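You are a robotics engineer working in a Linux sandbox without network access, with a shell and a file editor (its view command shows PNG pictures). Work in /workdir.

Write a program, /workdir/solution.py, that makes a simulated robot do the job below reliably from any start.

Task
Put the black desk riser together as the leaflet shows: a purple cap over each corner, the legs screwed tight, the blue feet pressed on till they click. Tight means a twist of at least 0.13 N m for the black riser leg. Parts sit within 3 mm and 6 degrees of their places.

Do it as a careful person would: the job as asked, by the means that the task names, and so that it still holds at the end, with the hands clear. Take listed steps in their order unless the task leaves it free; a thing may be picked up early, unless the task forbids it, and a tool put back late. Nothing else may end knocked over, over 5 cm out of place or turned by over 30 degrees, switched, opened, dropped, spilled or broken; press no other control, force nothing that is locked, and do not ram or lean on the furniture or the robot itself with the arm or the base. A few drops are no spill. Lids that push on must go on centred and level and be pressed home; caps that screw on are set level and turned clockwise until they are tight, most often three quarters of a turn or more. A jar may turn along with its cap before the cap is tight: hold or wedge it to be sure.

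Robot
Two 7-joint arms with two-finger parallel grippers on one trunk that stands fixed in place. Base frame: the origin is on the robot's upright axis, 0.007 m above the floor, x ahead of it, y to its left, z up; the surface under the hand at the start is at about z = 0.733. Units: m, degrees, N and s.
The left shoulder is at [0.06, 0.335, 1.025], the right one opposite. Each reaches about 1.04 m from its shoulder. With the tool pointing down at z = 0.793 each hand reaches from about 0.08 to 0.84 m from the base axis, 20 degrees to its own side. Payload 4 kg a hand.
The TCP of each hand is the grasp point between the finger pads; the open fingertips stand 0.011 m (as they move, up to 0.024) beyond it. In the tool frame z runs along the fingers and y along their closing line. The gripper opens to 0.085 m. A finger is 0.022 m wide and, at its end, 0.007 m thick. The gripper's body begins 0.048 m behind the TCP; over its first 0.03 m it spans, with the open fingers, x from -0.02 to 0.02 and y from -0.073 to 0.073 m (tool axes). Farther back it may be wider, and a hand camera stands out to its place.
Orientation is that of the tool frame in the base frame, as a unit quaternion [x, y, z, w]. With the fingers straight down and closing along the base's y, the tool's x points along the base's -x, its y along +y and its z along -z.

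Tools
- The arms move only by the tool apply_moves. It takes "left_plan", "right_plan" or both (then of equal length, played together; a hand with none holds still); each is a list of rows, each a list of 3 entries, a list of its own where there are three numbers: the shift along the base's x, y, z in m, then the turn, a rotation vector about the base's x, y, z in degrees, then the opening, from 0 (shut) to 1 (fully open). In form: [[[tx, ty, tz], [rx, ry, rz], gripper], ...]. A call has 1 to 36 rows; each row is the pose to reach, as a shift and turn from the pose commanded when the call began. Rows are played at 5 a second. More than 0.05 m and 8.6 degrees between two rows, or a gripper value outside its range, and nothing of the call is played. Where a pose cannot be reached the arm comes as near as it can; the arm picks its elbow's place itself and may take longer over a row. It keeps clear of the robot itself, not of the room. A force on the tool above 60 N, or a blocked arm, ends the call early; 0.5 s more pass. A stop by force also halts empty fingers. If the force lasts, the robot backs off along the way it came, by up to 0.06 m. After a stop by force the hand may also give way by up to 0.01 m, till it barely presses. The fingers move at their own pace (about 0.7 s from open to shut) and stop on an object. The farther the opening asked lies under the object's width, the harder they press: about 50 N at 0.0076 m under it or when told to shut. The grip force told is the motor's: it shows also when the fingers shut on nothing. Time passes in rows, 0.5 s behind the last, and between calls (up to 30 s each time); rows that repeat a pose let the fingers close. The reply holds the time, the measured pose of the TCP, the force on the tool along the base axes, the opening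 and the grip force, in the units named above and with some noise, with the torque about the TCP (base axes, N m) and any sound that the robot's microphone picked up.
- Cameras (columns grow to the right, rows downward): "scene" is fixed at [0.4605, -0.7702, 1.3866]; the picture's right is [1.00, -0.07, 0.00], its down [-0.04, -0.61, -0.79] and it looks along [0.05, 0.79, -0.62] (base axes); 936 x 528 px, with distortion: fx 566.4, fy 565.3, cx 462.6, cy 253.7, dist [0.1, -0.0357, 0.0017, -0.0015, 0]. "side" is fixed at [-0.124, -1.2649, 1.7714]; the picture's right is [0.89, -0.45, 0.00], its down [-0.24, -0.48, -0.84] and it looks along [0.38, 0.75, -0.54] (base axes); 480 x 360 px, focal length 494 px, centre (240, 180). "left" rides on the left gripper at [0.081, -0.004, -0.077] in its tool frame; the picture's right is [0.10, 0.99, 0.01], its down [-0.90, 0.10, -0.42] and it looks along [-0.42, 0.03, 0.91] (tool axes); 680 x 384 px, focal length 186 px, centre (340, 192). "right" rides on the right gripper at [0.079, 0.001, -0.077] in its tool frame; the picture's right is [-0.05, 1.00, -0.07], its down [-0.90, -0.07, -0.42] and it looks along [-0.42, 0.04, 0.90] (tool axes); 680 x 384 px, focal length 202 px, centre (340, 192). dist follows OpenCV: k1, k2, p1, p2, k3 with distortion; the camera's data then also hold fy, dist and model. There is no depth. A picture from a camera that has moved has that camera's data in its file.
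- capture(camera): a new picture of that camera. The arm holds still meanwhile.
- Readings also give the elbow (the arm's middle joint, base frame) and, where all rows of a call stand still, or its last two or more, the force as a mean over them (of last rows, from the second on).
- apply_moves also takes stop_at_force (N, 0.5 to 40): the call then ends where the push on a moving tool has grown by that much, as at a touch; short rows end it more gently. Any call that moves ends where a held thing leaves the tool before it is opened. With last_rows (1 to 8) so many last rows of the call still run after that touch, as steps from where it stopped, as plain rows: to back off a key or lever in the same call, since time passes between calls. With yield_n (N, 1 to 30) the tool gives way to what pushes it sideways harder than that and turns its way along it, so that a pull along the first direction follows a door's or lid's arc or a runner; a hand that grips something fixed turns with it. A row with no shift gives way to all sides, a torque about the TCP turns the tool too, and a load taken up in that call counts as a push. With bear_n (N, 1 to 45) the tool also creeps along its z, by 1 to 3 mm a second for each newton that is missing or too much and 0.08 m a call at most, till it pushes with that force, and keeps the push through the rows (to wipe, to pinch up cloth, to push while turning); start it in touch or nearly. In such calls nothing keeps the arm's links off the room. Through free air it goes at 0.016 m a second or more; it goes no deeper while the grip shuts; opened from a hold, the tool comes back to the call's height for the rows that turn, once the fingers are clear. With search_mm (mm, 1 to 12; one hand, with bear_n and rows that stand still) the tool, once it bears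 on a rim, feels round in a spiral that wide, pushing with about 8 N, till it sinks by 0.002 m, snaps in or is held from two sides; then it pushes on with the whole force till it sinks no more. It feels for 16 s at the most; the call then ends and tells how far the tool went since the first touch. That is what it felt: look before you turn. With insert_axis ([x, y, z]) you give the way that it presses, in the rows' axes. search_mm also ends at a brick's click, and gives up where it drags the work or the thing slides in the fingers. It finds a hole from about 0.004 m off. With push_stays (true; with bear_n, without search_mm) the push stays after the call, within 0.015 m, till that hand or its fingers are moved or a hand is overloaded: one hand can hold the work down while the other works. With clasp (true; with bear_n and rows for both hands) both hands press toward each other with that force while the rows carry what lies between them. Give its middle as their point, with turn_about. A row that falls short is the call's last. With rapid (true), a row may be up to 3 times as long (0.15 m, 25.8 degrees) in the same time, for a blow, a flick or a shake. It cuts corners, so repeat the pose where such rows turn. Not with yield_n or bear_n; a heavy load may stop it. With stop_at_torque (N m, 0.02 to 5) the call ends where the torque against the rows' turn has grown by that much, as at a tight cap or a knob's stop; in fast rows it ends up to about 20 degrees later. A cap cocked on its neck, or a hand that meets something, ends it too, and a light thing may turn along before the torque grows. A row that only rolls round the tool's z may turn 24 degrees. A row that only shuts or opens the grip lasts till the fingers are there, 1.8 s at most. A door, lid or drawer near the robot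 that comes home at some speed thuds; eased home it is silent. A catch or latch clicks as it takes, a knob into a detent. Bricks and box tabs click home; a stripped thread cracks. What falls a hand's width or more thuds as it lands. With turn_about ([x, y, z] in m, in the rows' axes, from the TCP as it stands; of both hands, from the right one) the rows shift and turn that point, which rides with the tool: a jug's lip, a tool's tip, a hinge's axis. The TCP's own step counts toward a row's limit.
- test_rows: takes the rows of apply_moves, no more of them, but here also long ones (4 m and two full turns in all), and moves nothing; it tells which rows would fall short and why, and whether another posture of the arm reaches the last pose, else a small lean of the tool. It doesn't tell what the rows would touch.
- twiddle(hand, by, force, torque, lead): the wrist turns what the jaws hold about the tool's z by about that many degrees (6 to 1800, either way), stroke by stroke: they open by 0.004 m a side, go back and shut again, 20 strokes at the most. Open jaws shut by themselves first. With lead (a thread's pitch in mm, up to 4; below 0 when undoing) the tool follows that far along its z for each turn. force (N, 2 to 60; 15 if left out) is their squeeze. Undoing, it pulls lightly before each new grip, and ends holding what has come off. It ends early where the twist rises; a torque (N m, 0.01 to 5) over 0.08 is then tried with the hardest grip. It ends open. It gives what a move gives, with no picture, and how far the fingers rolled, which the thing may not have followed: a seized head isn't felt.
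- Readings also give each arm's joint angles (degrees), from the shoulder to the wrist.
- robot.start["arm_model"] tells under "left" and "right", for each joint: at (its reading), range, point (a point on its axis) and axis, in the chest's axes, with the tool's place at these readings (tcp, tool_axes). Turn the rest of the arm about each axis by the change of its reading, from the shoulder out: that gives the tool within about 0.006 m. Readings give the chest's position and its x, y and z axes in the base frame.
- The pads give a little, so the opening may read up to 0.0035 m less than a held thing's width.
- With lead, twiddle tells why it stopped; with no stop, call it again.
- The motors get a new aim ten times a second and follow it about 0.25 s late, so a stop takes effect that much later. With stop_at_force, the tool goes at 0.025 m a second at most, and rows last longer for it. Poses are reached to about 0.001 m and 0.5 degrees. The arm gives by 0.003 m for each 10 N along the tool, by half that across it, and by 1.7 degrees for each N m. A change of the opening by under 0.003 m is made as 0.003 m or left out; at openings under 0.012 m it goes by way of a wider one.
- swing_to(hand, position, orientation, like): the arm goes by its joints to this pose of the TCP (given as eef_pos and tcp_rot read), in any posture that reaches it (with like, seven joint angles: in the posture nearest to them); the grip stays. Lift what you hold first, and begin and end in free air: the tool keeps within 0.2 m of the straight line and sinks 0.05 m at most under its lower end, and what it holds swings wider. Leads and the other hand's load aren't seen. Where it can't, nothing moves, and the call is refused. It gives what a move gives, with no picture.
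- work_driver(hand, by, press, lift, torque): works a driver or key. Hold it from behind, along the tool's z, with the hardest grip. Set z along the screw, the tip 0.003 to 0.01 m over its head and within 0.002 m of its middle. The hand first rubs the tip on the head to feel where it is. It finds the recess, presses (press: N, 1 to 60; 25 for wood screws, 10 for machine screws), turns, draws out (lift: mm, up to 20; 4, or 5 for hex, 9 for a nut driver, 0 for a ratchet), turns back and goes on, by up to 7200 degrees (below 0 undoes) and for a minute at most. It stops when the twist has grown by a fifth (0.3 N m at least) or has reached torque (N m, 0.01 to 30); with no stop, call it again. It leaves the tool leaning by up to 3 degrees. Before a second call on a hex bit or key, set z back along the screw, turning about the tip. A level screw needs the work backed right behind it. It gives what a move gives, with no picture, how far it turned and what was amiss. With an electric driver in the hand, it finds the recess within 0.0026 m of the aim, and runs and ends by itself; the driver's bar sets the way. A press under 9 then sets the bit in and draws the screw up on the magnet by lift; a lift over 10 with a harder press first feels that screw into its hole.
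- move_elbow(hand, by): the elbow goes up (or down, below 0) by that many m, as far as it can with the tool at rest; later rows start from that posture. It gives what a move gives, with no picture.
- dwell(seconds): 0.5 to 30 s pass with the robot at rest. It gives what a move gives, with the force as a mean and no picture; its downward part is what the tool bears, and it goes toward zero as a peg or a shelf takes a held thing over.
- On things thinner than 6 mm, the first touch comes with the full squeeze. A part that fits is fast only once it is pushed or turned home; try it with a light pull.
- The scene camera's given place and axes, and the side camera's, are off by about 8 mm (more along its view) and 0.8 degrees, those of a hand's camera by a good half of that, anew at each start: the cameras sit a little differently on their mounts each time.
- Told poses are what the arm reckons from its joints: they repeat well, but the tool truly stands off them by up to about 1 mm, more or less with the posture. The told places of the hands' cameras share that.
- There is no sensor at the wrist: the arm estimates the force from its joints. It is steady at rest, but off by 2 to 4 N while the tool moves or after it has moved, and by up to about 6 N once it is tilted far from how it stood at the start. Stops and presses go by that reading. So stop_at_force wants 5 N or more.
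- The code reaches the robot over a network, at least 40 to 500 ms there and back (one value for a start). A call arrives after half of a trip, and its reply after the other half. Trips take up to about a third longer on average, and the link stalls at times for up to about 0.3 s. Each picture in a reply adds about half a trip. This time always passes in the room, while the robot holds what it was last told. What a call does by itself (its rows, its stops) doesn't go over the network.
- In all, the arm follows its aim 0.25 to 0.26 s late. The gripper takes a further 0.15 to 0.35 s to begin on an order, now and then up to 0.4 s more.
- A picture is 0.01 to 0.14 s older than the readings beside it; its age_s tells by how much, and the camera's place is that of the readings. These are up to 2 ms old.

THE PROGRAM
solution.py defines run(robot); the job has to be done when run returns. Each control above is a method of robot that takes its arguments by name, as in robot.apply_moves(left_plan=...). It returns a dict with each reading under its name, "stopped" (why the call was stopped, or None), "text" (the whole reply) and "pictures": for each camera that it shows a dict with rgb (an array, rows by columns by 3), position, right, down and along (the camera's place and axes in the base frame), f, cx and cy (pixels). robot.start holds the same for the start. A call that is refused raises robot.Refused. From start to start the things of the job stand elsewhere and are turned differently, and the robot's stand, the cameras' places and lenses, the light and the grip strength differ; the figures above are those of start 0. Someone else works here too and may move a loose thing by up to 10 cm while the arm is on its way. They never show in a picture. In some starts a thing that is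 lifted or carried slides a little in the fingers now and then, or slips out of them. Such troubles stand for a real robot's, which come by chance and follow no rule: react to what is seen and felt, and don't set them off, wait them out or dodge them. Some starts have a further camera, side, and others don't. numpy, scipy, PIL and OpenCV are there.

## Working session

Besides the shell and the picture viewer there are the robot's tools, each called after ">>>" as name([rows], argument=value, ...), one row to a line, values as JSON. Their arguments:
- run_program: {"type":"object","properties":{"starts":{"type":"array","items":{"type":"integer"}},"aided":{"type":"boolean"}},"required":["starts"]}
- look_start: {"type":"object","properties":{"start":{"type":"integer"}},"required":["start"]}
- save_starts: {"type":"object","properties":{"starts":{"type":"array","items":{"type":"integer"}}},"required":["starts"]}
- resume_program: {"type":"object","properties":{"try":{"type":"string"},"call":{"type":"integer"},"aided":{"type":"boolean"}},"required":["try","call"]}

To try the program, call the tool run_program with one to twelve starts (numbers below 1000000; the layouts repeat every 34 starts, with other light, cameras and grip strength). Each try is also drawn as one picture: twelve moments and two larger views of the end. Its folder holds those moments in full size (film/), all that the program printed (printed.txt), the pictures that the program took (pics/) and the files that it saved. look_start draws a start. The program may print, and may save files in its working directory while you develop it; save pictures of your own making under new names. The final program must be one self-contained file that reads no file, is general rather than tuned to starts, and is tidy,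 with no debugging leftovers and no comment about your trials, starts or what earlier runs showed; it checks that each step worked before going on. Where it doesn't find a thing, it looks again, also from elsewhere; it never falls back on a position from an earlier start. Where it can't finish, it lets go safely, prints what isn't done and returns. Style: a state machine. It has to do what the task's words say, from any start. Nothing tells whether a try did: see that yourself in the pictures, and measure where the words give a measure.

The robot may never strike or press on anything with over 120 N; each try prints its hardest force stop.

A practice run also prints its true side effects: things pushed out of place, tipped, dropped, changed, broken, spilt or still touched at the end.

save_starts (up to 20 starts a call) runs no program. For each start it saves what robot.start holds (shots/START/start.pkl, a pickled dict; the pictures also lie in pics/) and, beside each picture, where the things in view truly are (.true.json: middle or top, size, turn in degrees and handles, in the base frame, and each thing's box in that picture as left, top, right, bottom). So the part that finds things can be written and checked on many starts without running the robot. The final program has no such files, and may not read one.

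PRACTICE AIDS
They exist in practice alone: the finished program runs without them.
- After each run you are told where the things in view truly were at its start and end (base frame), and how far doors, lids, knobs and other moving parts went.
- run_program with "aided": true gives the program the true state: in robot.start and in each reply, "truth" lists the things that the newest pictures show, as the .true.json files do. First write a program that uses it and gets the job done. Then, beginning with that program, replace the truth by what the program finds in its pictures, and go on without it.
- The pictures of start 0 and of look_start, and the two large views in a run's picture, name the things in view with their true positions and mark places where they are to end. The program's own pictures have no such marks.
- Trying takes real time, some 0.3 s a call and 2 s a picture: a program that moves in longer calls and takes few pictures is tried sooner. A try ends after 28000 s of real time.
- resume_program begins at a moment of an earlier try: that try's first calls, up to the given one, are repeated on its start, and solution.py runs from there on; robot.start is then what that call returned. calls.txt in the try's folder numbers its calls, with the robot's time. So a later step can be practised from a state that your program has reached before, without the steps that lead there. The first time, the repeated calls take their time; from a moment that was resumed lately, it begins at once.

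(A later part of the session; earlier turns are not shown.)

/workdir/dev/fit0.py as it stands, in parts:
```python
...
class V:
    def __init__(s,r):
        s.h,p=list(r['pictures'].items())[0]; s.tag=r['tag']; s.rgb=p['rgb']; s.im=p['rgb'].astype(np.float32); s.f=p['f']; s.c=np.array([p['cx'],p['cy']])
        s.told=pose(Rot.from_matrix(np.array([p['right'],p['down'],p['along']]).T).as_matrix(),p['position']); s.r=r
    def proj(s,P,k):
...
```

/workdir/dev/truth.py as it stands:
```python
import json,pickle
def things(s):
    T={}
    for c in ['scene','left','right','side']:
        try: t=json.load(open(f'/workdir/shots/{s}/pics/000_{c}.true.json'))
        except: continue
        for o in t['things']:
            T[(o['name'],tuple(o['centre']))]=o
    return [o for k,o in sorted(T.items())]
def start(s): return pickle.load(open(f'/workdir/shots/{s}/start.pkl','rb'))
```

View /tmp/lay.png

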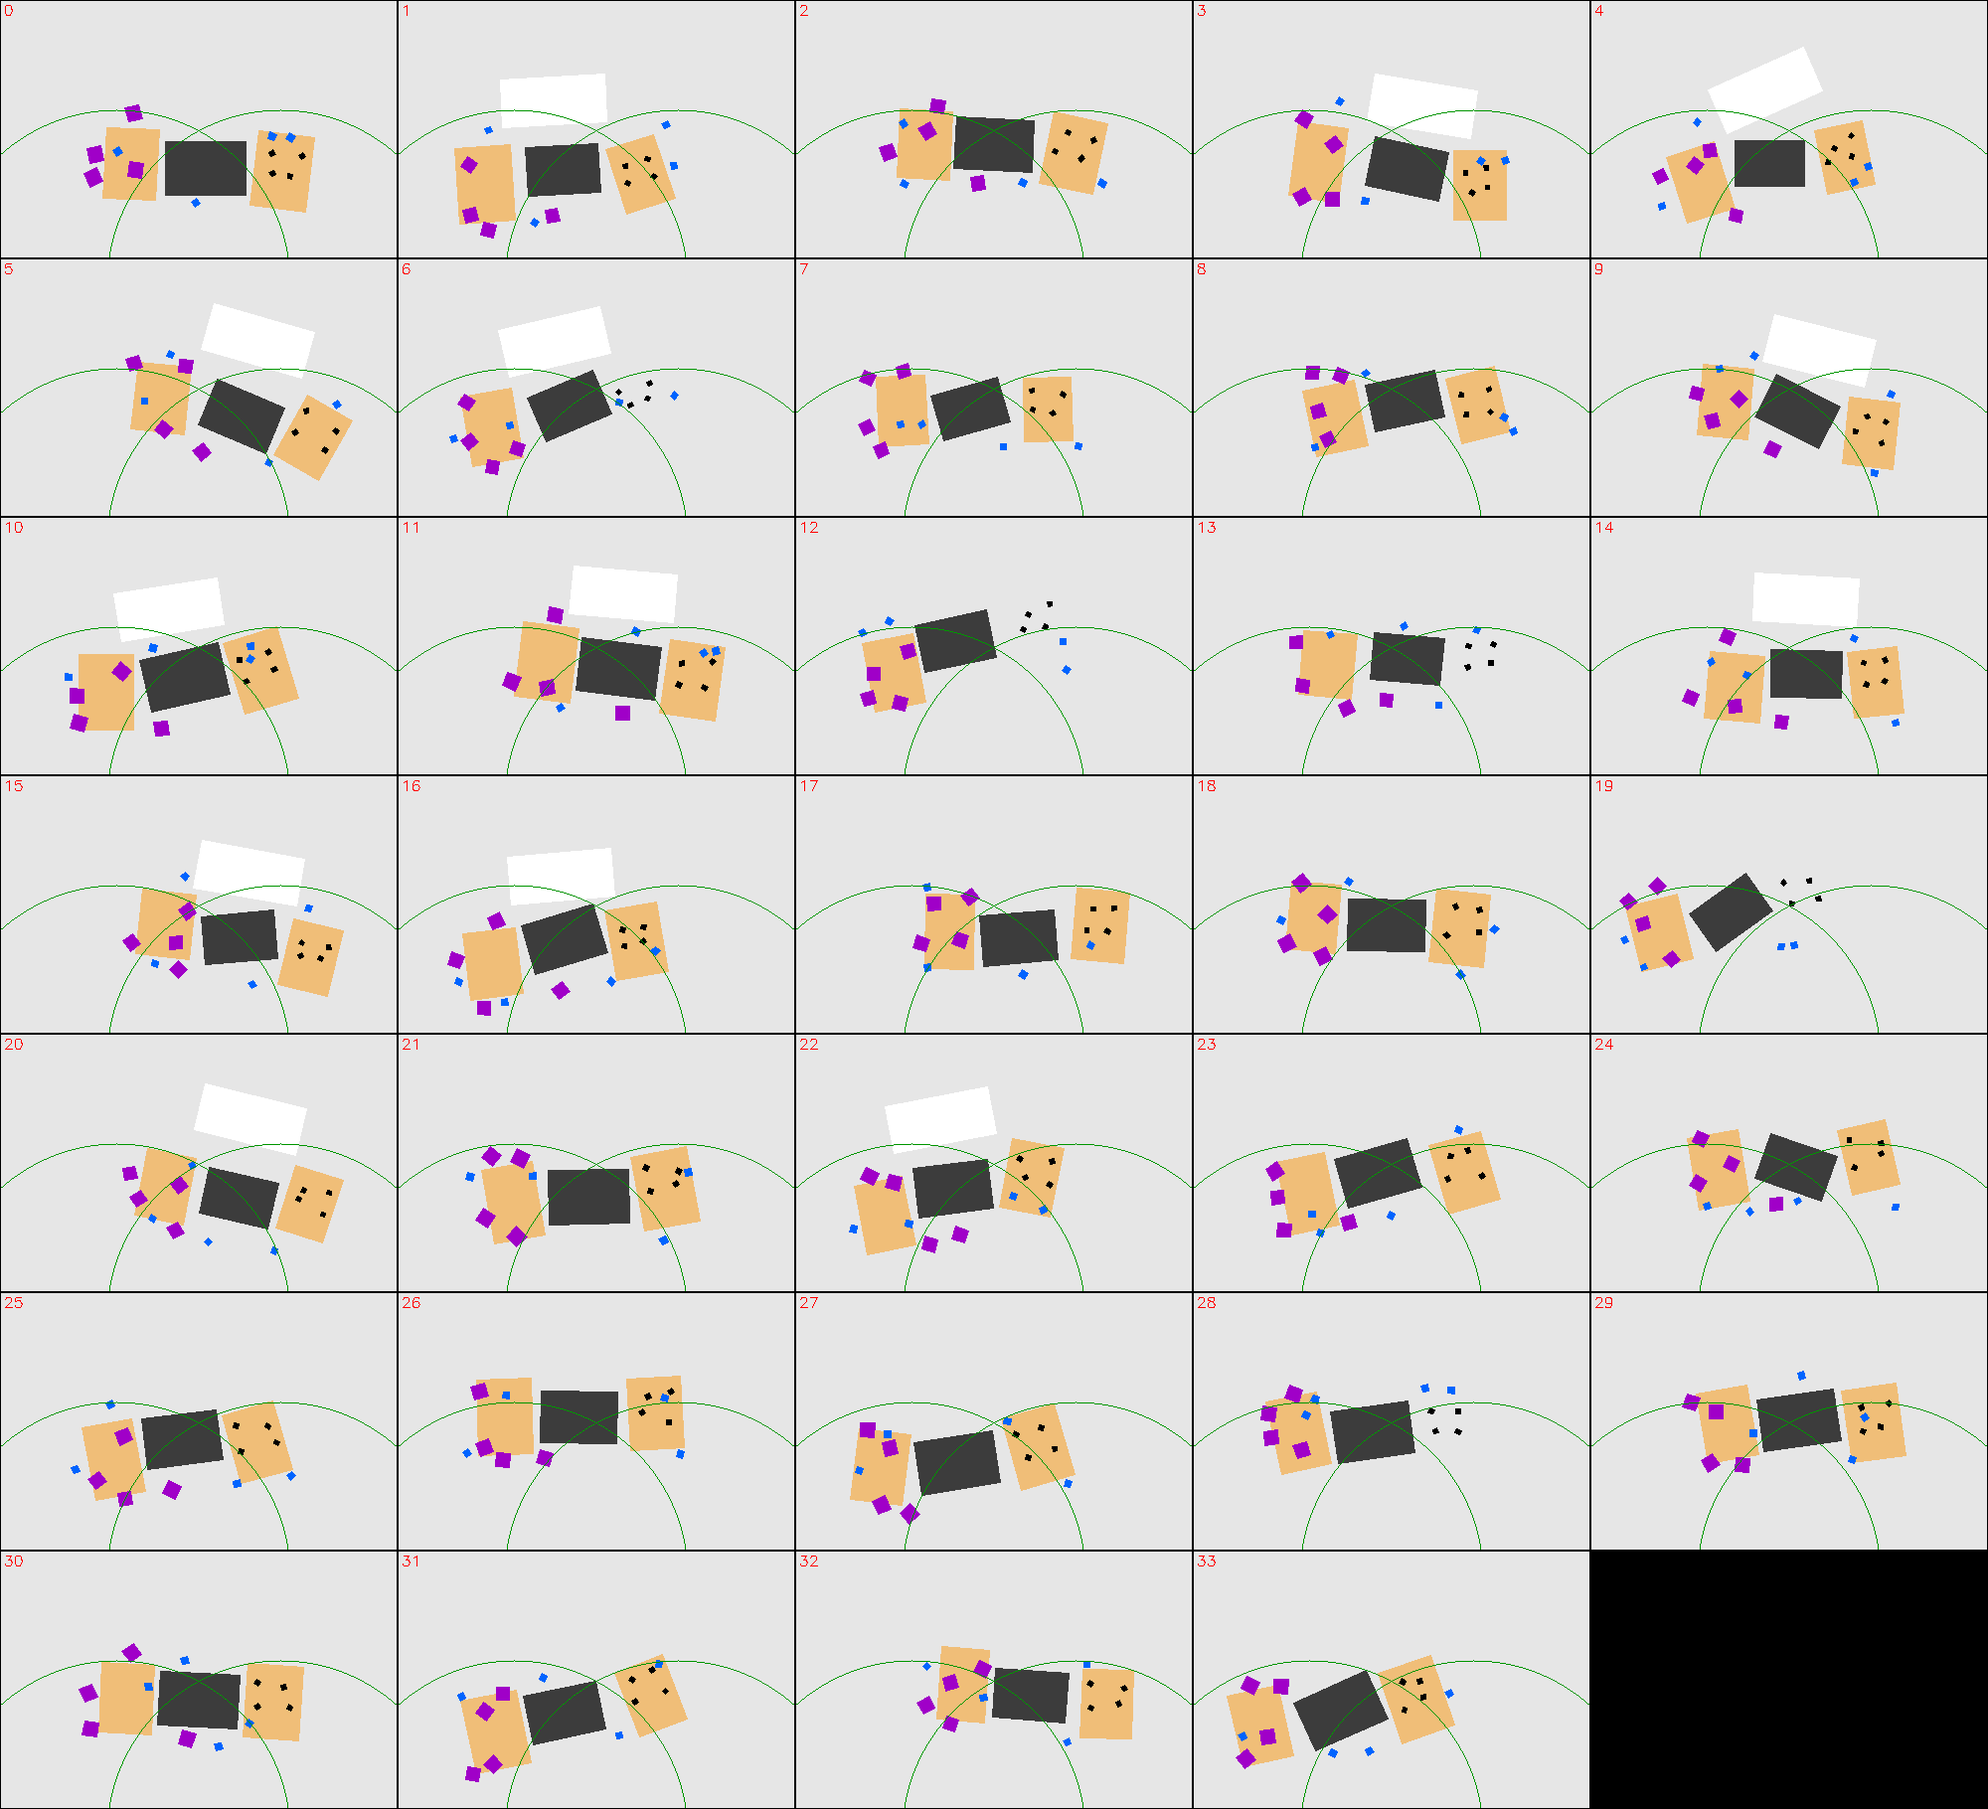

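```bash
mkdir -p /workdir/src && cd /workdir && cat > src/a_geometry.py <<'E'
"""Builds the desk riser upside down: four corner caps, then four legs, then four feet.

The hand cameras find everything by fitting the parts' outlines to their pictures. A planner
chooses the hand and the grasp, and a state machine (class Job) takes each part from where it
lies to its corner and checks every step by sight, touch or sound.
Units are metres, degrees and newtons; a pose is a 4 x 4 matrix in the base frame.
"""
import itertools
from dataclasses import dataclass, field
from functools import cached_property

import cv2
import numpy as np
from scipy.spatial.transform import Rotation

# ------------------------------------------------------------------------------------ geometry

MM = 0.001
UP = np.array([0.0, 0.0, 1.0])
inv = np.linalg.inv
norm = np.linalg.norm


def pose(place=(0, 0, 0), turn=(0, 0, 0)):
    """The pose at a place, turned by a rotation vector or a rotation matrix."""
    result = np.eye(4)
    result[:3, 3] = place
    if np.ndim(turn) == 1:
        turn = Rotation.from_rotvec(turn, degrees=True).as_matrix()
    result[:3, :3] = turn
    return result


def spin(angle):
    return pose(turn=(0, 0, angle))


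def rise(height):
    return pose((0, 0, height))


def carry(frame, points):
    """Points given in a frame (or in each of a stack of frames), in the parent's axes."""
    return points @ np.swapaxes(frame[..., :3, :3], -1, -2) + frame[..., None, :3, 3]


def turn_between(first, second):
    """The rotation vector, in the parent's axes, that leads from one pose to another."""
    return Rotation.from_matrix(second[:3, :3] @ first[:3, :3].T).as_rotvec(degrees=True)


def swing_between(first, second):
    """The shortest rotation vector that leads from one direction to another."""
    axis = np.cross(first, second)
    return unit(axis) * np.degrees(np.arctan2(norm(axis), np.dot(first, second)))


def unit(vector):
    return vector / (norm(vector, axis=-1, keepdims=True) + 1e-12)


def wrap(angle):
    return (angle + 180) % 360 - 180


def heading(vector):
    return np.degrees(np.arctan2(vector[..., 1], vector[..., 0]))


def tilt(frame):
    """The angle between a frame's z and its parent's."""
    return np.degrees(np.arccos(np.clip(frame[..., 2, 2], -1, 1)))


def apart(first, second):
    return norm(first[:3, 3] - second[:3, 3])


def circle(radius, count=32):
    angles = np.arange(count) * 2 * np.pi / count
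    return radius * np.c_[np.cos(angles), np.sin(angles)]


def rectangle(x0, x1, y0, y1):
    return np.array([[x0, y0], [x1, y0], [x1, y1], [x0, y1]], float)


def prism(outline, *levels):
    """The corners of a convex solid: a flat outline repeated at some heights."""
    return np.vstack([np.c_[outline, np.full(len(outline), z)] for z in levels])


E
cat > src/b_shapes.py <<'E'
# -------------------------------------------------------------------------------------- shapes
# A shape is a list of layers, each a list of convex solids of one colour; later layers hide
# earlier ones. The kit is drawn here in mm at its nominal size; its true scale is measured.

CAP, LEG, FOOT = "cap", "leg", "foot"
TABLE_GUESS = 0.733
TOP_HALF = (150.0, 100.0)
TOP_THICKNESS = 12.0
STUDS = [(122.4, 72.3), (-122.4, 72.3), (-122.4, -72.3), (122.4, -72.3)]
STUD_HEIGHT = 11.2
PLATE, SKIRT, COLLAR = 3.0, 11.0, 17.0
LEG_LENGTH, FOOT_HEIGHT, FOOT_SOLE = 115.0, 24.0, 4.6
RADIUS = {CAP: 13.7, LEG: 9.45, FOOT: 12.5}
HEIGHT = {CAP: COLLAR, LEG: LEG_LENGTH, FOOT: FOOT_HEIGHT}
SEAT = {CAP: 0.0, LEG: PLATE, FOOT: PLATE + LEG_LENGTH + FOOT_SOLE - FOOT_HEIGHT}

TOP_SHAPE = [
    [prism(rectangle(-1, 1, -1, 1) * TOP_HALF, -TOP_THICKNESS, 0)],
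    [prism(rectangle(-35.25, 35.25, -17.7, 17.7), 0.2)],
    [solid + (x, y, 0) for x, y in STUDS
     for solid in (prism(circle(8.1), 0, 0.5), prism(circle(2.3, 12), 0, STUD_HEIGHT))],
]

# Each part's z is its axis and points up once the part is mounted.
SHAPES = {
    CAP: [[prism([(31.6, 31.6), (-22, 31.6), (-22, -8), (-8, -22), (31.6, -22)], 0, PLATE),
           prism(rectangle(28.9, 31.6, -22, 31.6), -SKIRT, PLATE),
           prism(rectangle(-22, 31.6, 28.9, 31.6), -SKIRT, PLATE),
           prism(circle(RADIUS[CAP]), PLATE, COLLAR)]],
    LEG: [[prism(circle(RADIUS[LEG]), 0, LEG_LENGTH)]],
    FOOT: [[np.vstack([prism(circle(RADIUS[FOOT]), 0, 23.3), prism(circle(8), FOOT_HEIGHT)])]],
}


def placed(shape, frame):
    return [[carry(frame, solid) for solid in layer] for layer in shape]


def scaled(shape, factor):
    return [[solid * factor for solid in layer] for layer in shape]


def fingertip(width):
    """How far the fingertips stand beyond the TCP at an opening."""
    return np.sqrt(0.05715 ** 2 - (width / 2 - 0.005) ** 2) - 0.0326


def finger_shape(width):
    """Both fingers with their links, in the tool frame."""
    tip, y = fingertip(width), width / 2
    pad = np.vstack([prism(rectangle(-0.011, 0.011, y, y + 0.0075), tip, tip - 0.038),
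                     prism(rectangle(-0.008, 0.008, y, y + 0.016), tip - 0.012, tip - 0.038)])
    link = np.vstack([prism(rectangle(-0.014, 0.014, y, y + 0.022), tip - 0.036),
                      prism(rectangle(-0.02, 0.02, y, y + 0.034), tip - 0.044),
                      prism(rectangle(-0.02, 0.02, 0.005, 0.073), -0.075, -0.085)])
    return [[solid * (1, side, 1) for solid in (pad, link) for side in (1, -1)]]


E
cat > src/c_vision.py <<'E'
# -------------------------------------------------------------------------------------- vision

def camera_pose(picture):
    axes = np.array([picture["right"], picture["down"], picture["along"]]).T
    return pose(picture["position"], Rotation.from_matrix(axes).as_matrix())


def sample(image, pixels, method=cv2.INTER_LINEAR):
    """The image's values at a two-dimensional array of pixels."""
    pixels = np.clip(pixels, -5000, 5000).astype(np.float32)
    return cv2.remap(image, pixels[..., 0], pixels[..., 1], method,
                     borderMode=cv2.BORDER_REPLICATE)


@dataclass
class Mount:
    """A hand camera's told pose in the tool frame, and its true pose relative to that."""
    told: np.ndarray
    error: np.ndarray = field(default_factory=pose)


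class View:
    """One picture from a hand camera."""

    def __init__(self, picture, mount, width):
        self.rgb = np.asarray(picture["rgb"], np.float32)
        self.focal = picture["f"]
        self.centre = np.array([picture["cx"], picture["cy"]]) - 0.5
        self.told = camera_pose(picture)
        self.tool = self.told @ inv(mount.told)
        self.mount = mount
        self.width = width

    @property
    def camera(self):
        return self.told @ self.mount.error

    def project(self, points, camera=None):
        local = carry(inv(self.camera if camera is None else camera), points)
        return self.centre + self.focal * local[..., :2] / np.maximum(local[..., 2:], 0.005)

    def paint(self, shape, grow=0):
        """The pixels that a shape in the base frame covers."""
        mask = np.zeros(self.rgb.shape[:2], np.uint8)
        for solid in itertools.chain(*shape):
            corners = np.clip(self.project(solid), -3000, 3000)
            cv2.fillConvexPoly(mask, cv2.convexHull(np.int32(corners * 8)), 1, shift=3)
        return cv2.dilate(mask, np.ones((2 * grow + 1,) * 2, np.uint8)) > 0

    @cached_property
    def blind(self):
        """The pixels that tell nothing of the room: the fingers and the picture's rim."""
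        mask = self.paint(placed(finger_shape(self.width), self.tool), grow=3)
        mask[:3] = mask[-3:] = mask[:, :3] = mask[:, -3:] = True
        return mask

    def shows(self, pixels, hidden=None):
        hidden = self.blind if hidden is None else hidden
        index = np.clip(np.rint(pixels), 0, np.array(hidden.shape[::-1]) - 1).astype(int)
        return ~hidden[index[..., 1], index[..., 0]]

    @cached_property
    def brightness(self):
        return np.log(cv2.GaussianBlur(self.rgb.mean(2), (0, 0), 0.7) + 6)

    @cached_property
    def chroma(self):
        """Log red and log blue over green, with the colour cast taken out."""
        logs = np.log(cv2.GaussianBlur(self.rgb, (0, 0), 0.9) + 6)
        chroma = logs[..., ::2] - logs[..., 1:2]
        return chroma - np.median(chroma[self.brightness >= np.median(self.brightness)], axis=0)

    @cached_property
    def colour(self):
        """For caps and feet, how well each pixel has their colour, from 0 to 1."""
        red, blue = self.chroma[..., 0], self.chroma[..., 1]
        purple = np.clip(0.5 + (red - 0.06 * blue) / 0.08, 0, 1)
        return {CAP: purple * np.clip((blue - 0.18) / 0.2, 0, 1),
                FOOT: (1 - purple) * np.clip((blue - 0.25) / 0.2, 0, 1)}

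    def outline(self, shape, frame, camera, hidden):
        """Points on the visible outlines of a shape (its own axes) and their pixel normals."""
        solids = [(rank, solid) for rank, layer in enumerate(shape) for solid in layer]
        local = inv(frame) @ camera
        hulls = [Hull(solid, self.project(solid, local)) for _, solid in solids]
        found = [hull.walk() for hull in hulls]
        owner = np.concatenate([np.full(len(f[0]), i) for i, f in enumerate(found)])
        points, normals = (np.vstack(column) for column in zip(*found))
        pixels = self.project(points, local)
        ranks = np.array([rank for rank, _ in solids])
        keep = self.shows(pixels, hidden)
        for i, hull in enumerate(hulls):
            tested = keep & (owner != i) & (ranks[owner] <= ranks[i])
            keep[tested] = hull.excludes(pixels[tested] + 0.7 * normals[tested])
        return points[keep], normals[keep]

    def edges(self, pixels, normals, reach, kind=None):
        """How far along each normal the edge lies, and how clear it is, from 0 to 1.

        With a kind it is the edge of that kind's colour, otherwise any edge.
        """
        steps = np.arange(-reach - 1, reach + 1.01, 0.5)
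        lines = pixels[:, None] + steps[:, None] * normals[:, None]
        sideways = (normals[:, ::-1] * (1, -1))[:, None]
        image = self.colour[kind] if kind else self.rgb
        profile = sum(sample(image, lines + k * sideways, cv2.INTER_CUBIC) for k in (-1, 0, 1)) / 3
        slope = profile[:, :-2] - profile[:, 2:]
        slope = slope / 0.25 if kind else norm(slope, axis=2) / 15
        peak = np.argmax(slope[:, 1:-1] * np.exp(-0.5 * (steps[2:-2] / reach) ** 2), axis=1) + 1
        before, at, after = (slope[np.arange(len(peak)), peak + k] for k in (-1, 0, 1))
        fraction = 0.5 * (before - after) / np.minimum(before - 2 * at + after, -1e-4)
        return steps[peak + 1] + 0.5 * np.clip(fraction, -1, 1), np.clip(at, 0, 1) ** 2


class Hull:
    """The outline of one convex solid in a picture."""

    def __init__(self, solid, pixels):
        order = cv2.convexHull(np.float32(pixels), returnPoints=False).ravel()
        self.corners, self.pixels = solid[order], pixels[order]
        sides = np.roll(self.pixels, -1, 0) - self.pixels
        self.lengths = np.minimum(norm(sides, axis=1), 700) + 1e-9
        self.normals = unit(sides[:, ::-1] * (1, -1))
        if np.sum((self.pixels - self.pixels.mean(0)) * self.normals) < 0:
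            self.normals = -self.normals

    def walk(self):
        ends = np.cumsum(self.lengths)
        stations = np.arange(1.0, ends[-1], max(2.0, ends[-1] / 300))
        side = np.searchsorted(ends, stations)
        left = ((ends[side] - stations) / self.lengths[side])[:, None]
        points = self.corners[side] * left + np.roll(self.corners, -1, 0)[side] * (1 - left)
        return points, self.normals[side]

    def excludes(self, pixels):
        return np.any(pixels @ self.normals.T > np.sum(self.pixels * self.normals, 1), axis=1)


def adjust(views, shape, model, spread, reaches, kind=None, covers=None):
    """Moves a shape's outlines onto the pictures' edges by robust least squares.

    model(x, view) gives the shape's frame and the camera's pose for the unknowns x, which begin
    at zero and are expected within their spread. covers(view) gives a shape that hides this one.
    Returns x and the share of the visible outline that lies on an edge.
    """
    spread = np.asarray(spread, float)
    nudges = np.diag(spread)[spread > 0]
    hidden = [view.blind | view.paint(covers(view), 2) if covers else view.blind for view in views]
    free, share = np.zeros(len(nudges)), 0.0
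    for reach in reaches:
        x, rows = free @ nudges, []
        for view, mask in zip(views, hidden):
            points, normals = view.outline(shape, *model(x, view), mask)
            if len(points) == 0:
                continue
            pixels, *nudged = [view.project(carry(frame, points), camera) for frame, camera in
                               (model(x + 1e-3 * nudge, view) for nudge in [0, *nudges])]
            slopes = [np.sum((other - pixels) * normals, 1) / 1e-3 for other in nudged]
            rows.append(np.column_stack([*view.edges(pixels, normals, reach, kind), *slopes]))
        if sum(map(len, rows)) < 12:
            return x, 0.0
        rows = np.vstack(rows)
        offsets, clarity, slopes = rows[:, 0], rows[:, 1], rows[:, 2:]
        misses = offsets
        for tolerance in reach * np.array([1, 0.6, 0.4, 0.3, 0.3]):
            weighted = slopes.T * clarity / (1 + (misses / tolerance) ** 2) ** 2
            step = np.linalg.solve(weighted @ slopes + np.eye(len(free)), weighted @ offsets - free)
            misses = offsets - slopes @ step
        free = free + step
        share = np.mean((np.abs(misses) < 0.7) & (clarity > 0.05))
    return free @ nudges, share


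def nudged(frame, x):
    """A pose shifted by x[:3] and turned about its own origin by x[3:6], in the parent's axes."""
    return pose(frame[:3, 3] + x[:3], pose(turn=x[3:6])[:3, :3] @ frame[:3, :3])


def fit_pose(views, shape, guess, spread, reaches, kind=None, covers=None):
    """The pose near a guess that suits the pictures best, and the share of outline on edges."""
    x, share = adjust(views, shape, lambda x, view: (nudged(guess, x), view.camera),
                      spread, reaches, kind, covers)
    return nudged(guess, x), share


def floor_grid(step, height):
    """A level grid of points over all that the arms can reach."""
    x, y = np.meshgrid(np.arange(0.1, 1.1, step), np.arange(-0.85, 0.85, step), indexing="ij")
    return np.stack([x, y, np.full_like(x, height)], -1)


def spot_top(view):
    """The likeliest pose of the top in one picture: a dark slab with a white label on it."""
    grid = floor_grid(0.006, TABLE_GUESS + TOP_THICKNESS * MM)
    pixels = view.project(grid)
    seen = np.float32(view.shows(pixels))
    light = sample(view.brightness, pixels)
    x, y = np.meshgrid(*[np.arange(-36, 37) * 6.0] * 2, indexing="ij")

    def mean(image, region):
        kernel = np.float32(region) / region.sum()
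        cover = cv2.filter2D(seen, -1, kernel, borderType=cv2.BORDER_CONSTANT)
        total = cv2.filter2D(image * seen, -1, kernel, borderType=cv2.BORDER_CONSTANT)
        return np.where(cover > 0.5, total / np.maximum(cover, 0.5), np.nan)

    options = []
    for angle in range(-180, 0, 6):
        cos, sin = np.cos(np.radians(angle)), np.sin(np.radians(angle))
        along, across = np.abs(x * cos + y * sin), np.abs(y * cos - x * sin)
        out = np.maximum(along - TOP_HALF[0], across - TOP_HALF[1])
        slab = (out < -12) & ((along > 48) | (across > 30))
        dark = mean(light, slab)
        rough = np.sqrt(np.abs(mean(light ** 2, slab) - dark ** 2))
        label = mean(light, (along < 30) & (across < 15)) - dark
        around = mean(light, (out > 12) & (out < 30)) - dark
        score = np.nan_to_num(np.minimum(label, around) + 0.3 * (label + around) - rough, nan=-9)
        options.append((score.max(), pose(grid.reshape(-1, 3)[score.argmax()], (0, 0, angle))))
    return max(options, key=lambda option: option[0])[1]


def fit_top(views, guess, size, reaches):
    """Fits the top's pose, the kit's size (m per nominal mm) and the cameras' mounts together.

    Returns the pose, the size, each mount with its error and the share of outline on edges.
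    """
    mounts = list({id(view.mount): view.mount for view in views}.values())

    def error(x, mount):
        first = 7 + 6 * [other is mount for other in mounts].index(True)
        return mount.error @ pose(x[first:first + 3], x[first + 3:first + 6])

    def model(x, view):
        stretch = np.diag([size * (1 + x[6])] * 3 + [1])
        return nudged(guess, x) @ stretch, view.told @ error(x, view.mount)

    spread = [0.02, 0.02, 0.005, 0, 0, 5, 0.05] + ([0.002] * 3 + [0.2] * 3) * len(mounts)
    x, share = adjust(views, TOP_SHAPE, model, spread, reaches)
    return nudged(guess, x), size * (1 + x[6]), [(m, error(x, m)) for m in mounts], share


E
cat > dev/lib.py <<'E'
import glob,sys,pickle,time,os
sys.path.insert(0,'/workdir/dev')
from truth import things,start
_src=''.join(open(f).read() for f in sorted(glob.glob('/workdir/src/*.py')))
open('/tmp/_sol.py','w').write(_src)
exec(compile(_src,'/tmp/_sol.py','exec'))
np.set_printoptions(precision=4,suppress=True,linewidth=200)
def tile(ims,n):
    ims=list(ims)
    while len(ims)%n: ims.append(np.zeros_like(ims[0]))
    return np.vstack([np.hstack(ims[i:i+n]) for i in range(0,len(ims),n)])
def bgr(v,g=.7): return np.ascontiguousarray((255*(v.rgb[...,::-1]/255)**g).astype(np.uint8))
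E
cat > /tmp/t1.py <<'E'
exec(open('/workdir/dev/lib.py').read())
for s in sorted(map(int,os.listdir('/workdir/shots'))):
    st=start(s); T=[o for o in things(s) if 'top' in o['name']][0]; out=[]
    for h in('left','right'):
        p=st['pictures'][h]; tool=pose(st[h+'_eef_pos'],Rotation.from_quat(st[h+'_tcp_rot']).as_matrix())
        v=View(p,Mount(inv(tool)@camera_pose(p)),st[h+'_width']); t=time.time()
        g=spot_top(v); t1=time.time(); P,size,_,sh=fit_top([v],g,MM,[10,8,5,3,2,2])
        out.append('%s %5.1f s%.3f sh%.2f'%(((P[:2,3]-T['centre'][:2])*1000).round(),(heading(P[:3,0])-T['yaw']+90)%180-90,size*300/max(T['size']),sh))
    print(s,out,round(t1-t,2),round(time.time()-t1,2))
E
python3 /tmp/t1.py
```

```text
0 ['[ 4. -4.]  -0.0 s1.003 sh0.99', '[1. 2.]   0.3 s1.012 sh1.00'] 0.4 0.02
1 ['[-0.  1.]  -0.1 s1.008 sh0.85', '[1. 3.]   0.1 s1.005 sh1.00'] 0.4 0.02
2 ['[10. -2.]  -0.5 s1.038 sh0.99', '[7. 4.]  -0.2 s1.053 sh0.66'] 0.4 0.02
3 ['[ 5. -6.]  -0.6 s1.020 sh0.98', '[3. 1.]  -0.6 s1.003 sh0.90'] 0.41 0.02
4 ['[3. 5.]  -0.4 s1.001 sh1.00', '[-5. -1.]  -0.1 s1.005 sh1.00'] 0.4 0.02
5 ['[-0.  2.]  -0.4 s0.992 sh0.98', '[ 2. -3.]   0.3 s0.995 sh1.00'] 0.4 0.02
6 ['[  6. -11.]   0.2 s1.022 sh1.00', '[ 25. -13.] -17.7 s0.936 sh0.35'] 0.4 0.01
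7 ['[ 9. -9.]   0.7 s1.029 sh0.99', '[9. 9.]   0.1 s1.030 sh1.00'] 0.39 0.02
8 ['[1. 2.]  -0.3 s0.998 sh0.91', '[13.  3.]  -0.3 s1.017 sh1.00'] 0.4 0.02
9 ['[5. 1.]  -0.3 s1.007 sh0.97', '[ 2. -2.]   0.2 s0.985 sh1.00'] 0.42 0.02
10 ['[5. 4.]   1.0 s0.996 sh0.99', '[13.  8.]  -0.3 s1.008 sh1.00'] 0.42 0.02
11 ['[-3.  4.]  -0.8 s0.974 sh0.92', '[ -2. -11.]  -0.3 s0.985 sh0.61'] 0.42 0.02
12 ['[-3. -4.]  -0.3 s0.998 sh0.99', '[ 409. -145.]  20.1 s0.953 sh0.32'] 0.42 0.01
13 ['[ 11. -11.]   0.1 s1.040 sh1.00', '[ 1. 15.]   0.2 s1.017 sh0.99'] 0.42 0.01
14 ['[  6. -11.]   0.2 s1.028 sh0.97', '[6. 3.]   0.6 s1.039 sh0.89'] 0.42 0.02
15 ['[0. 4.]   0.0 s0.996 sh0.97', '[ 4. -1.]  -0.4 s0.996 sh1.00'] 0.43 0.02
16 ['[  6. -11.]   0.2 s1.026 sh0.99', '[15.  1.]   0.1 s1.011 sh0.98'] 0.46 0.02
17 ['[-2.  4.]   0.1 s0.991 sh0.80', '[3. 6.]  -0.3 s1.016 sh0.84'] 0.45 0.02
18 ['[-4. 10.]  -0.0 s0.988 sh0.99', '[ 3. -8.]  -0.7 s0.961 sh0.89'] 0.44 0.02
19 ['[ 5. -3.]  -0.3 s1.022 sh1.00', '[-219. -415.] -23.0 s1.036 sh0.37'] 0.44 0.02
20 ['[11.  0.]  -0.2 s1.010 sh0.98', '[-1. -6.]  -0.3 s0.974 sh0.89'] 0.45 0.02
21 ['[-7. -7.]   0.4 s1.019 sh0.72', '[0. 2.]   0.2 s1.010 sh0.99'] 0.44 0.02
22 ['[7. 5.]   0.5 s0.995 sh0.88', '[13.  5.]  -0.6 s1.039 sh0.99'] 0.44 0.02
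23 ['[4. 0.]  -0.6 s1.003 sh0.99', '[10.  0.]  -0.5 s1.022 sh0.99'] 0.42 0.02
24 ['[ 8. -6.]  -0.1 s1.019 sh1.00', '[11. 12.]  -0.3 s1.043 sh0.98'] 0.44 0.02
25 ['[ -3. -15.]  -0.1 s1.018 sh0.94', '[ 0. 10.]   0.4 s1.033 sh0.94'] 0.45 0.02
26 ['[ 1. -3.]   0.6 s0.998 sh0.99', '[4. 2.]   0.7 s0.990 sh0.99'] 0.43 0.02
27 ['[-1.  3.]  -0.3 s0.970 sh1.00', '[ 6. -6.]  -0.2 s1.003 sh0.99'] 0.43 0.02
28 ['[ 8. -7.]   0.1 s1.020 sh1.00', '[ 4. 12.]  -0.6 s1.005 sh0.86'] 0.42 0.01
29 ['[ -2. -10.]  -0.2 s1.011 sh0.91', '[3. 5.]   0.7 s1.013 sh0.99'] 0.43 0.02
30 ['[ 5. -5.]   0.2 s1.007 sh0.99', '[3. 3.]   0.1 s1.014 sh1.00'] 0.42 0.02
31 ['[ 5. -5.]  -0.1 s1.012 sh0.99', '[0. 1.]   0.3 s1.005 sh1.00'] 0.41 0.02
32 ['[ 2. -2.]   0.4 s1.005 sh0.99', '[ 3. -0.]   0.1 s1.001 sh1.00'] 0.42 0.02
33 ['[4. 3.]   0.7 s0.974 sh0.98', '[2. 0.]   0.8 s0.993 sh1.00'] 0.43 0.02
34 ['[-2.  6.]  -0.2 s0.975 sh0.99', '[-5. -1.]   0.1 s0.988 sh0.99'] 0.43 0.02
35 ['[  7. -13.]  -0.3 s1.040 sh1.00', '[ 3. 16.]  -0.6 s1.043 sh0.99'] 0.43 0.02
36 ['[ 12. -20.]  -0.3 s1.083 sh1.00', '[17. 11.]  -0.2 s1.063 sh0.60'] 0.42 0.02
39 ['[-0.  5.]  -0.4 s0.995 sh1.00', '[2. 3.]  -0.0 s0.999 sh1.00'] 0.4 0.02
46 ['[4. 8.]  -0.3 s0.989 sh0.98', '[-2.  7.]   0.3 s0.995 sh0.99'] 0.41 0.01
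50 ['[  9. -22.]   0.1 s1.066 sh0.99', '[8. 8.]   0.6 s1.009 sh1.00'] 0.4 0.02
53 ['[  8. -17.]  -0.7 s1.031 sh0.98', '[ 25. -15.] -38.1 s1.076 sh0.40'] 0.4 0.01
60 ['[ 0. -8.]  -0.1 s1.012 sh0.99', '[7. 0.]   0.1 s0.991 sh0.96'] 0.39 0.02
62 ['[ 3. -1.]   0.2 s1.003 sh0.99', '[3. 4.]  -0.2 s0.988 sh0.84'] 0.4 0.01
67 ['[-1.  6.]   0.2 s0.973 sh0.98', '[ 5. -7.]   0.1 s0.988 sh0.95'] 0.41 0.02
80 ['[-2.  0.]   0.2 s0.990 sh0.99', '[-300. -372.]  83.0 s0.983 sh0.19'] 0.41 0.02
114 ['[-2.  2.]   0.1 s0.978 sh0.99', '[-8. -4.]  -0.3 s0.974 sh0.98'] 0.42 0.01
```

```bash
cd /workdir && python3 -c "
import sys; sys.path.insert(0,'dev')
from truth import *
for s in (0,27):
  st=start(s); print(st.keys()); print(st['arm_model']['left']); print(st['chest position'],st['chest axes']); print(st['text'][:1500])
"; tail -30 runs/011_start0/printed.txt | cut -c1-330
```

```text
dict_keys(['stopped', 'text', 't', 'left_eef_pos', 'left_tcp_rot', 'left_ft_force', 'left_torque', 'left_width', 'left_grip_force', 'left_joint angles', 'left_elbow', 'right_eef_pos', 'right_tcp_rot', 'right_ft_force', 'right_torque', 'right_width', 'right_grip_force', 'right_joint angles', 'right_elbow', 'chest position', 'chest axes', 'pictures', 'arm_model'])
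{'at': [0.99, 16.97, -32.89, 84.75, 9.21, 80.83, 145.78], 'range': [[-175.0, 175.0], [-126.0, 126.0], [-175.0, 175.0], [2.0, 145.0], [-175.0, 175.0], [-117.0, 117.0], [-175.0, 175.0]], 'point': [[0.06, 0.33, -0.1284], [0.0601, 0.3354, 0.0], [0.1216, 0.3407, 0.2012], [0.1796, 0.3343, 0.4034], [0.3465, 0.2134, 0.3718], [0.433, 0.1545, 0.3552], [0.4332, 0.154, 0.1878]], 'axis': [[0.0, 0.0, -1.0], [0.0172, 0.9999, 0.0], [0.2919, -0.005, 0.9564], [0.5337, 0.8307, -0.1585], [0.8171, -0.5549, -0.1566], [0.5617, 0.8273, -0.0004], [0.002, -0.0019, -1.0]], 'slides': [False, False, False, False, False, False, False], 'tcp': [0.4335, 0.1537, 0.0457], 'tool_axes': [[-1.0, -0.0007, -0.002], [-0.0007, 1.0, -0.0019], [0.002, -0.0019, -1.0]]}
[-0.0002, 0.0001, 1.0248] [[1.0, 0.0004, 0.0], [-0.0004, 1.0, 0.0], [0.0, 0.0, 1.0]]
t: 0.0
left_eef_pos: [0.4335, 0.154, 1.0704]
left_tcp_rot: [-0.001, 1.0, -0.001, 0.001]
left_ft_force: [-0.1, -0.1, -0.2]
left_torque: [0.0, 0.01, -0.02]
left_width: 0.0851
left_grip_force: 0.0
left_joint angles: [1.0, 17.0, -32.9, 84.8, 9.2, 80.8, 145.8]
left_elbow: [0.179, 0.3341, 1.4281]
right_eef_pos: [0.4402, -0.1333, 1.075]
right_tcp_rot: [0.0, 1.0, 0.0, 0.0]
right_ft_force: [0.5, 0.1, 0.0]
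right_torque: [-0.02, 0.08, 0.01]
right_width: 0.0851
right_grip_force: 0.1
right_joint angles: [0.4, 20.3, -39.0, 81.1, 12.7, 83.1, 140.8]
right_elbow: [0.202, -0.336, 1.4211]
chest position: [-0.0002, 0.0001, 1.0248]
chest axes: [[1.0, 0.0004, 0.0], [-0.0004, 1.0, 0.0], [0.0, 0.0, 1.0]]
dict_keys(['stopped', 'text', 't', 'left_eef_pos', 'left_tcp_rot', 'left_ft_force', 'left_torque', 'left_width', 'left_grip_force', 'left_joint angles', 'left_elbow', 'right_eef_pos', 'right_tcp_rot', 'right_ft_force', 'right_torque', 'right_width', 'right_grip_force', 'right_joint angles', 'right_elbow', 'chest position', 'chest axes', 'pictures', 'arm_model'])
{'at': [116.32, -38.66, 75.62, 95.1, 37.48, 94.82, 139.24], 'range': [[-175.0, 175.0], [-126.0, 126.0], [-175.0, 175.0], [2.0, 145.0], [-175.0, 175.0], [-117.0, 117.0], [-175.0, 175.0]], 'point': [[0.06, 0.33, -0.1284], [0.0648, 0.3276, 0.0], [0.1288, 0.4426, 0.1643], [0.1835, 0.5568, 0.3324], [0.3372, 0.4175, 0.354], [0.417, 0.3484, 0.363], [0.4172, 0.3484, 0.1956]], 'axis': [[0.0, 0.0, -1.0], [0.8963, -0.4434, 0.0], [0.277, 0.5599, 0.7808], [0.558, 0.5678, -0.6052], [0.7545, -0.6508, 0.0851], [0.653, 0.7573, 0.0014], [0.0018, 0.0003, -1.0]], 'slides': [False, False, False, False, False, False, False], 'tcp': [0.4175, 0.3484, 0.0535], 'tool_axes': [[-1.0, 0.0002, -0.0018], [0.0002, 1.0, 0.0003], [0.0018, 0.0003, -1.0]]}
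[-0.0003, -0.0001, 1.0247] [[1.0, -0.0005, 0.0], [0.0005, 1.0, 0.0], [0.0, 0.0, 1.0]]
t: 0.0
left_eef_pos: [0.4177, 0.3481, 1.0784]
left_tcp_rot: [0.0, 1.0, 0.0, 0.001]
left_ft_force: [0.1, -0.1, 0.0]
left_torque: [0.01, 0.01, -0.01]
left_width: 0.0851
left_grip_force: 0.1
left_joint angles: [116.3, -38.7, 75.6, 95.1, 37.5, 94.8, 139.2]
left_elbow: [0.1839, 0.5569, 1.357]
right_eef_pos: [0.3739, -0.0423, 1.0496]
right_tcp_rot: [0.0, 1.0, 0.0, 0.0]
right_ft_force: [0.1, 0.0, 0.2]
right_torque: [0.0, 0.0, -0.01]
right_width: 0.0851
right_grip_force: 0.1
right_joint angles: [36.9, 16.7, -7.5, 86.1, 2.2, 77.2, 135.5]
right_elbow: [0.159, -0.2619, 1.4281]
chest position: [-0.0003, -0.0001, 1.0247]
chest axes: [[1.0, -0.0005, 0.0], [0.0005, 1.0, 0.0], [0.0, 0.0, 1.0]]
shut 134.1 0.8631 0.8632 1.0 0.02 50.0 []     [([0.521, -0.027, 0.745], -90.0), ([0.443, 0.104, 0.811], -3.0)]
load 135.9 0.8631 0.8552 13.7 0.03 50.2 []     [([0.521, -0.027, 0.745], -90.0), ([0.443, 0.104, 0.811], -3.0)]
turn 138.2 0.863 0.8552 12.2 0.05 50.2 []     [([0.521, -0.027, 0.745], -90.0), ([0.443, 0.104, 0.811], -37.0)]
turn 140.5 0.8629 0.8552 13.1 0.06 49.9 []     [([0.521, -0.027, 0.745], -90.0), ([0.443, 0.104, 0.811], -71.0)]
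turn 142.8 0.8627 0.8552 10.8 0.09 50.0 []     [([0.521, -0.027, 0.745], -90.0), ([0.444, 0.105, 0.811], -105.0)]
turn 145.0 0.8628 0.8552 10.0 0.13 49.9 []     [([0.521, -0.026, 0.745], -90.0), ([0.444, 0.105, 0.811], -139.0)]
turn 147.1 0.8628 0.8552 9.4 0.07 49.8 []     [([0.521, -0.026, 0.745], -90.0), ([0.444, 0.105, 0.811], -159.0)]
turn 149.2 0.8627 0.8552 10.8 0.1 49.7 []     [([0.521, -0.026, 0.745], -90.0), ([0.444, 0.105, 0.811], -179.0)]
turn 151.2 0.8626 0.8552 9.5 0.24 50.0 []     [([0.521, -0.026, 0.745], -90.0), ([0.444, 0.105, 0.811], 165.0)]
turn 153.3 0.8622 0.8552 9.3 0.19 50.1 []     [([0.521, -0.026, 0.745], -90.0), ([0.444, 0.105, 0.811], 162.0)]
turn 155.3 0.8616 0.8552 6.6 0.22 49.9 []     [([0.52, -0.029, 0.745], -90.0), ([0.444, 0.103, 0.811], 161.0)]
turn 157.4 0.8611 0.8552 7.1 0.18 50.1 []     [([0.52, -0.029, 0.745], -90.0), ([0.444, 0.103, 0.811], 158.0)]
load 163.5 0.8636 0.8482 21.6 0.0 50.0 []     [([0.52, -0.028, 0.745], -90.0), ([0.444, 0.104, 0.811], 158.0)]
load 165.3 0.8636 0.8452 25.5 -0.05 49.3 []     [([0.52, -0.028, 0.745], -90.0), ([0.444, 0.104, 0.811], 158.0)]
load 167.2 0.8591 0.8422 23.6 -0.08 49.7 []     [([0.521, -0.027, 0.745], -90.0), ([0.444, 0.104, 0.811], 158.0)]
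load 169.1 0.8586 0.8392 28.8 -0.05 50.1 []     [([0.521, -0.027, 0.745], -90.0), ([0.444, 0.104, 0.811], 158.0)]
legdone 173.0 0.9288 0.9282 -0.4 -0.06 0.0 []     [([0.519, -0.029, 0.745], -90.0), ([0.442, 0.103, 0.811], 159.0)]
foothover 185.4 0.9122 0.9124 1.1 -0.06 50.0 []     [([0.519, -0.029, 0.745], -90.0), ([0.442, 0.103, 0.89], -149.0), ([0.442, 0.103, 0.811], 159.0)]
down 188.4 0.8889 0.8889 2.3 0.05 49.8 ["stopped in row 10 (left hand): the force on the tool changed by as much as was asked; the commanded pose now lies on the row's line, as far along as t"]     [([0.519, -0.028, 0.745], -90.0), ([0.442, 0.103, 0.866], -149.0), ([0.442, 0.103, 0.811], 159.0)]
press 190.1 0.8888 0.8859 7.4 0.05 49.6 []     [([0.519, -0.028, 0.745], -90.0), ([0.442, 0.103, 0.866], -149.0), ([0.442, 0.103, 0.811], 159.0)]
press 191.8 0.8886 0.8829 13.5 0.06 49.9 []     [([0.519, -0.028, 0.745], -90.0), ([0.442, 0.103, 0.866], -149.0), ([0.442, 0.103, 0.811], 159.0)]
press 193.4 0.8879 0.8799 17.7 -0.01 49.3 ['heard: snap']     [([0.519, -0.028, 0.745], -90.0), ([0.442, 0.103, 0.865], -149.0), ([0.442, 0.103, 0.811], 159.0)]
press 195.1 0.8879 0.8769 23.4 -0.02 49.7 []     [([0.519, -0.028, 0.745], -90.0), ([0.442, 0.103, 0.865], -149.0), ([0.442, 0.103, 0.811], 159.0)]
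press 196.8 0.8874 0.8739 29.0 0.0 49.8 []     [([0.519, -0.028, 0.745], -90.0), ([0.442, 0.103, 0.865], -149.0), ([0.442, 0.103, 0.811], 159.0)]
press 198.6 0.8851 0.8709 28.0 -0.05 49.8 []     [([0.519, -0.028, 0.745], -90.0), ([0.442, 0.103, 0.865], -147.0), ([0.442, 0.103, 0.811], 159.0)]
footdone 202.5 0.9457 0.9454 -0.7 -0.25 0.1 []     [([0.519, -0.028, 0.745], -90.0), ([0.442, 0.103, 0.865], -147.0), ([0.442, 0.103, 0.811], 159.0)]
```

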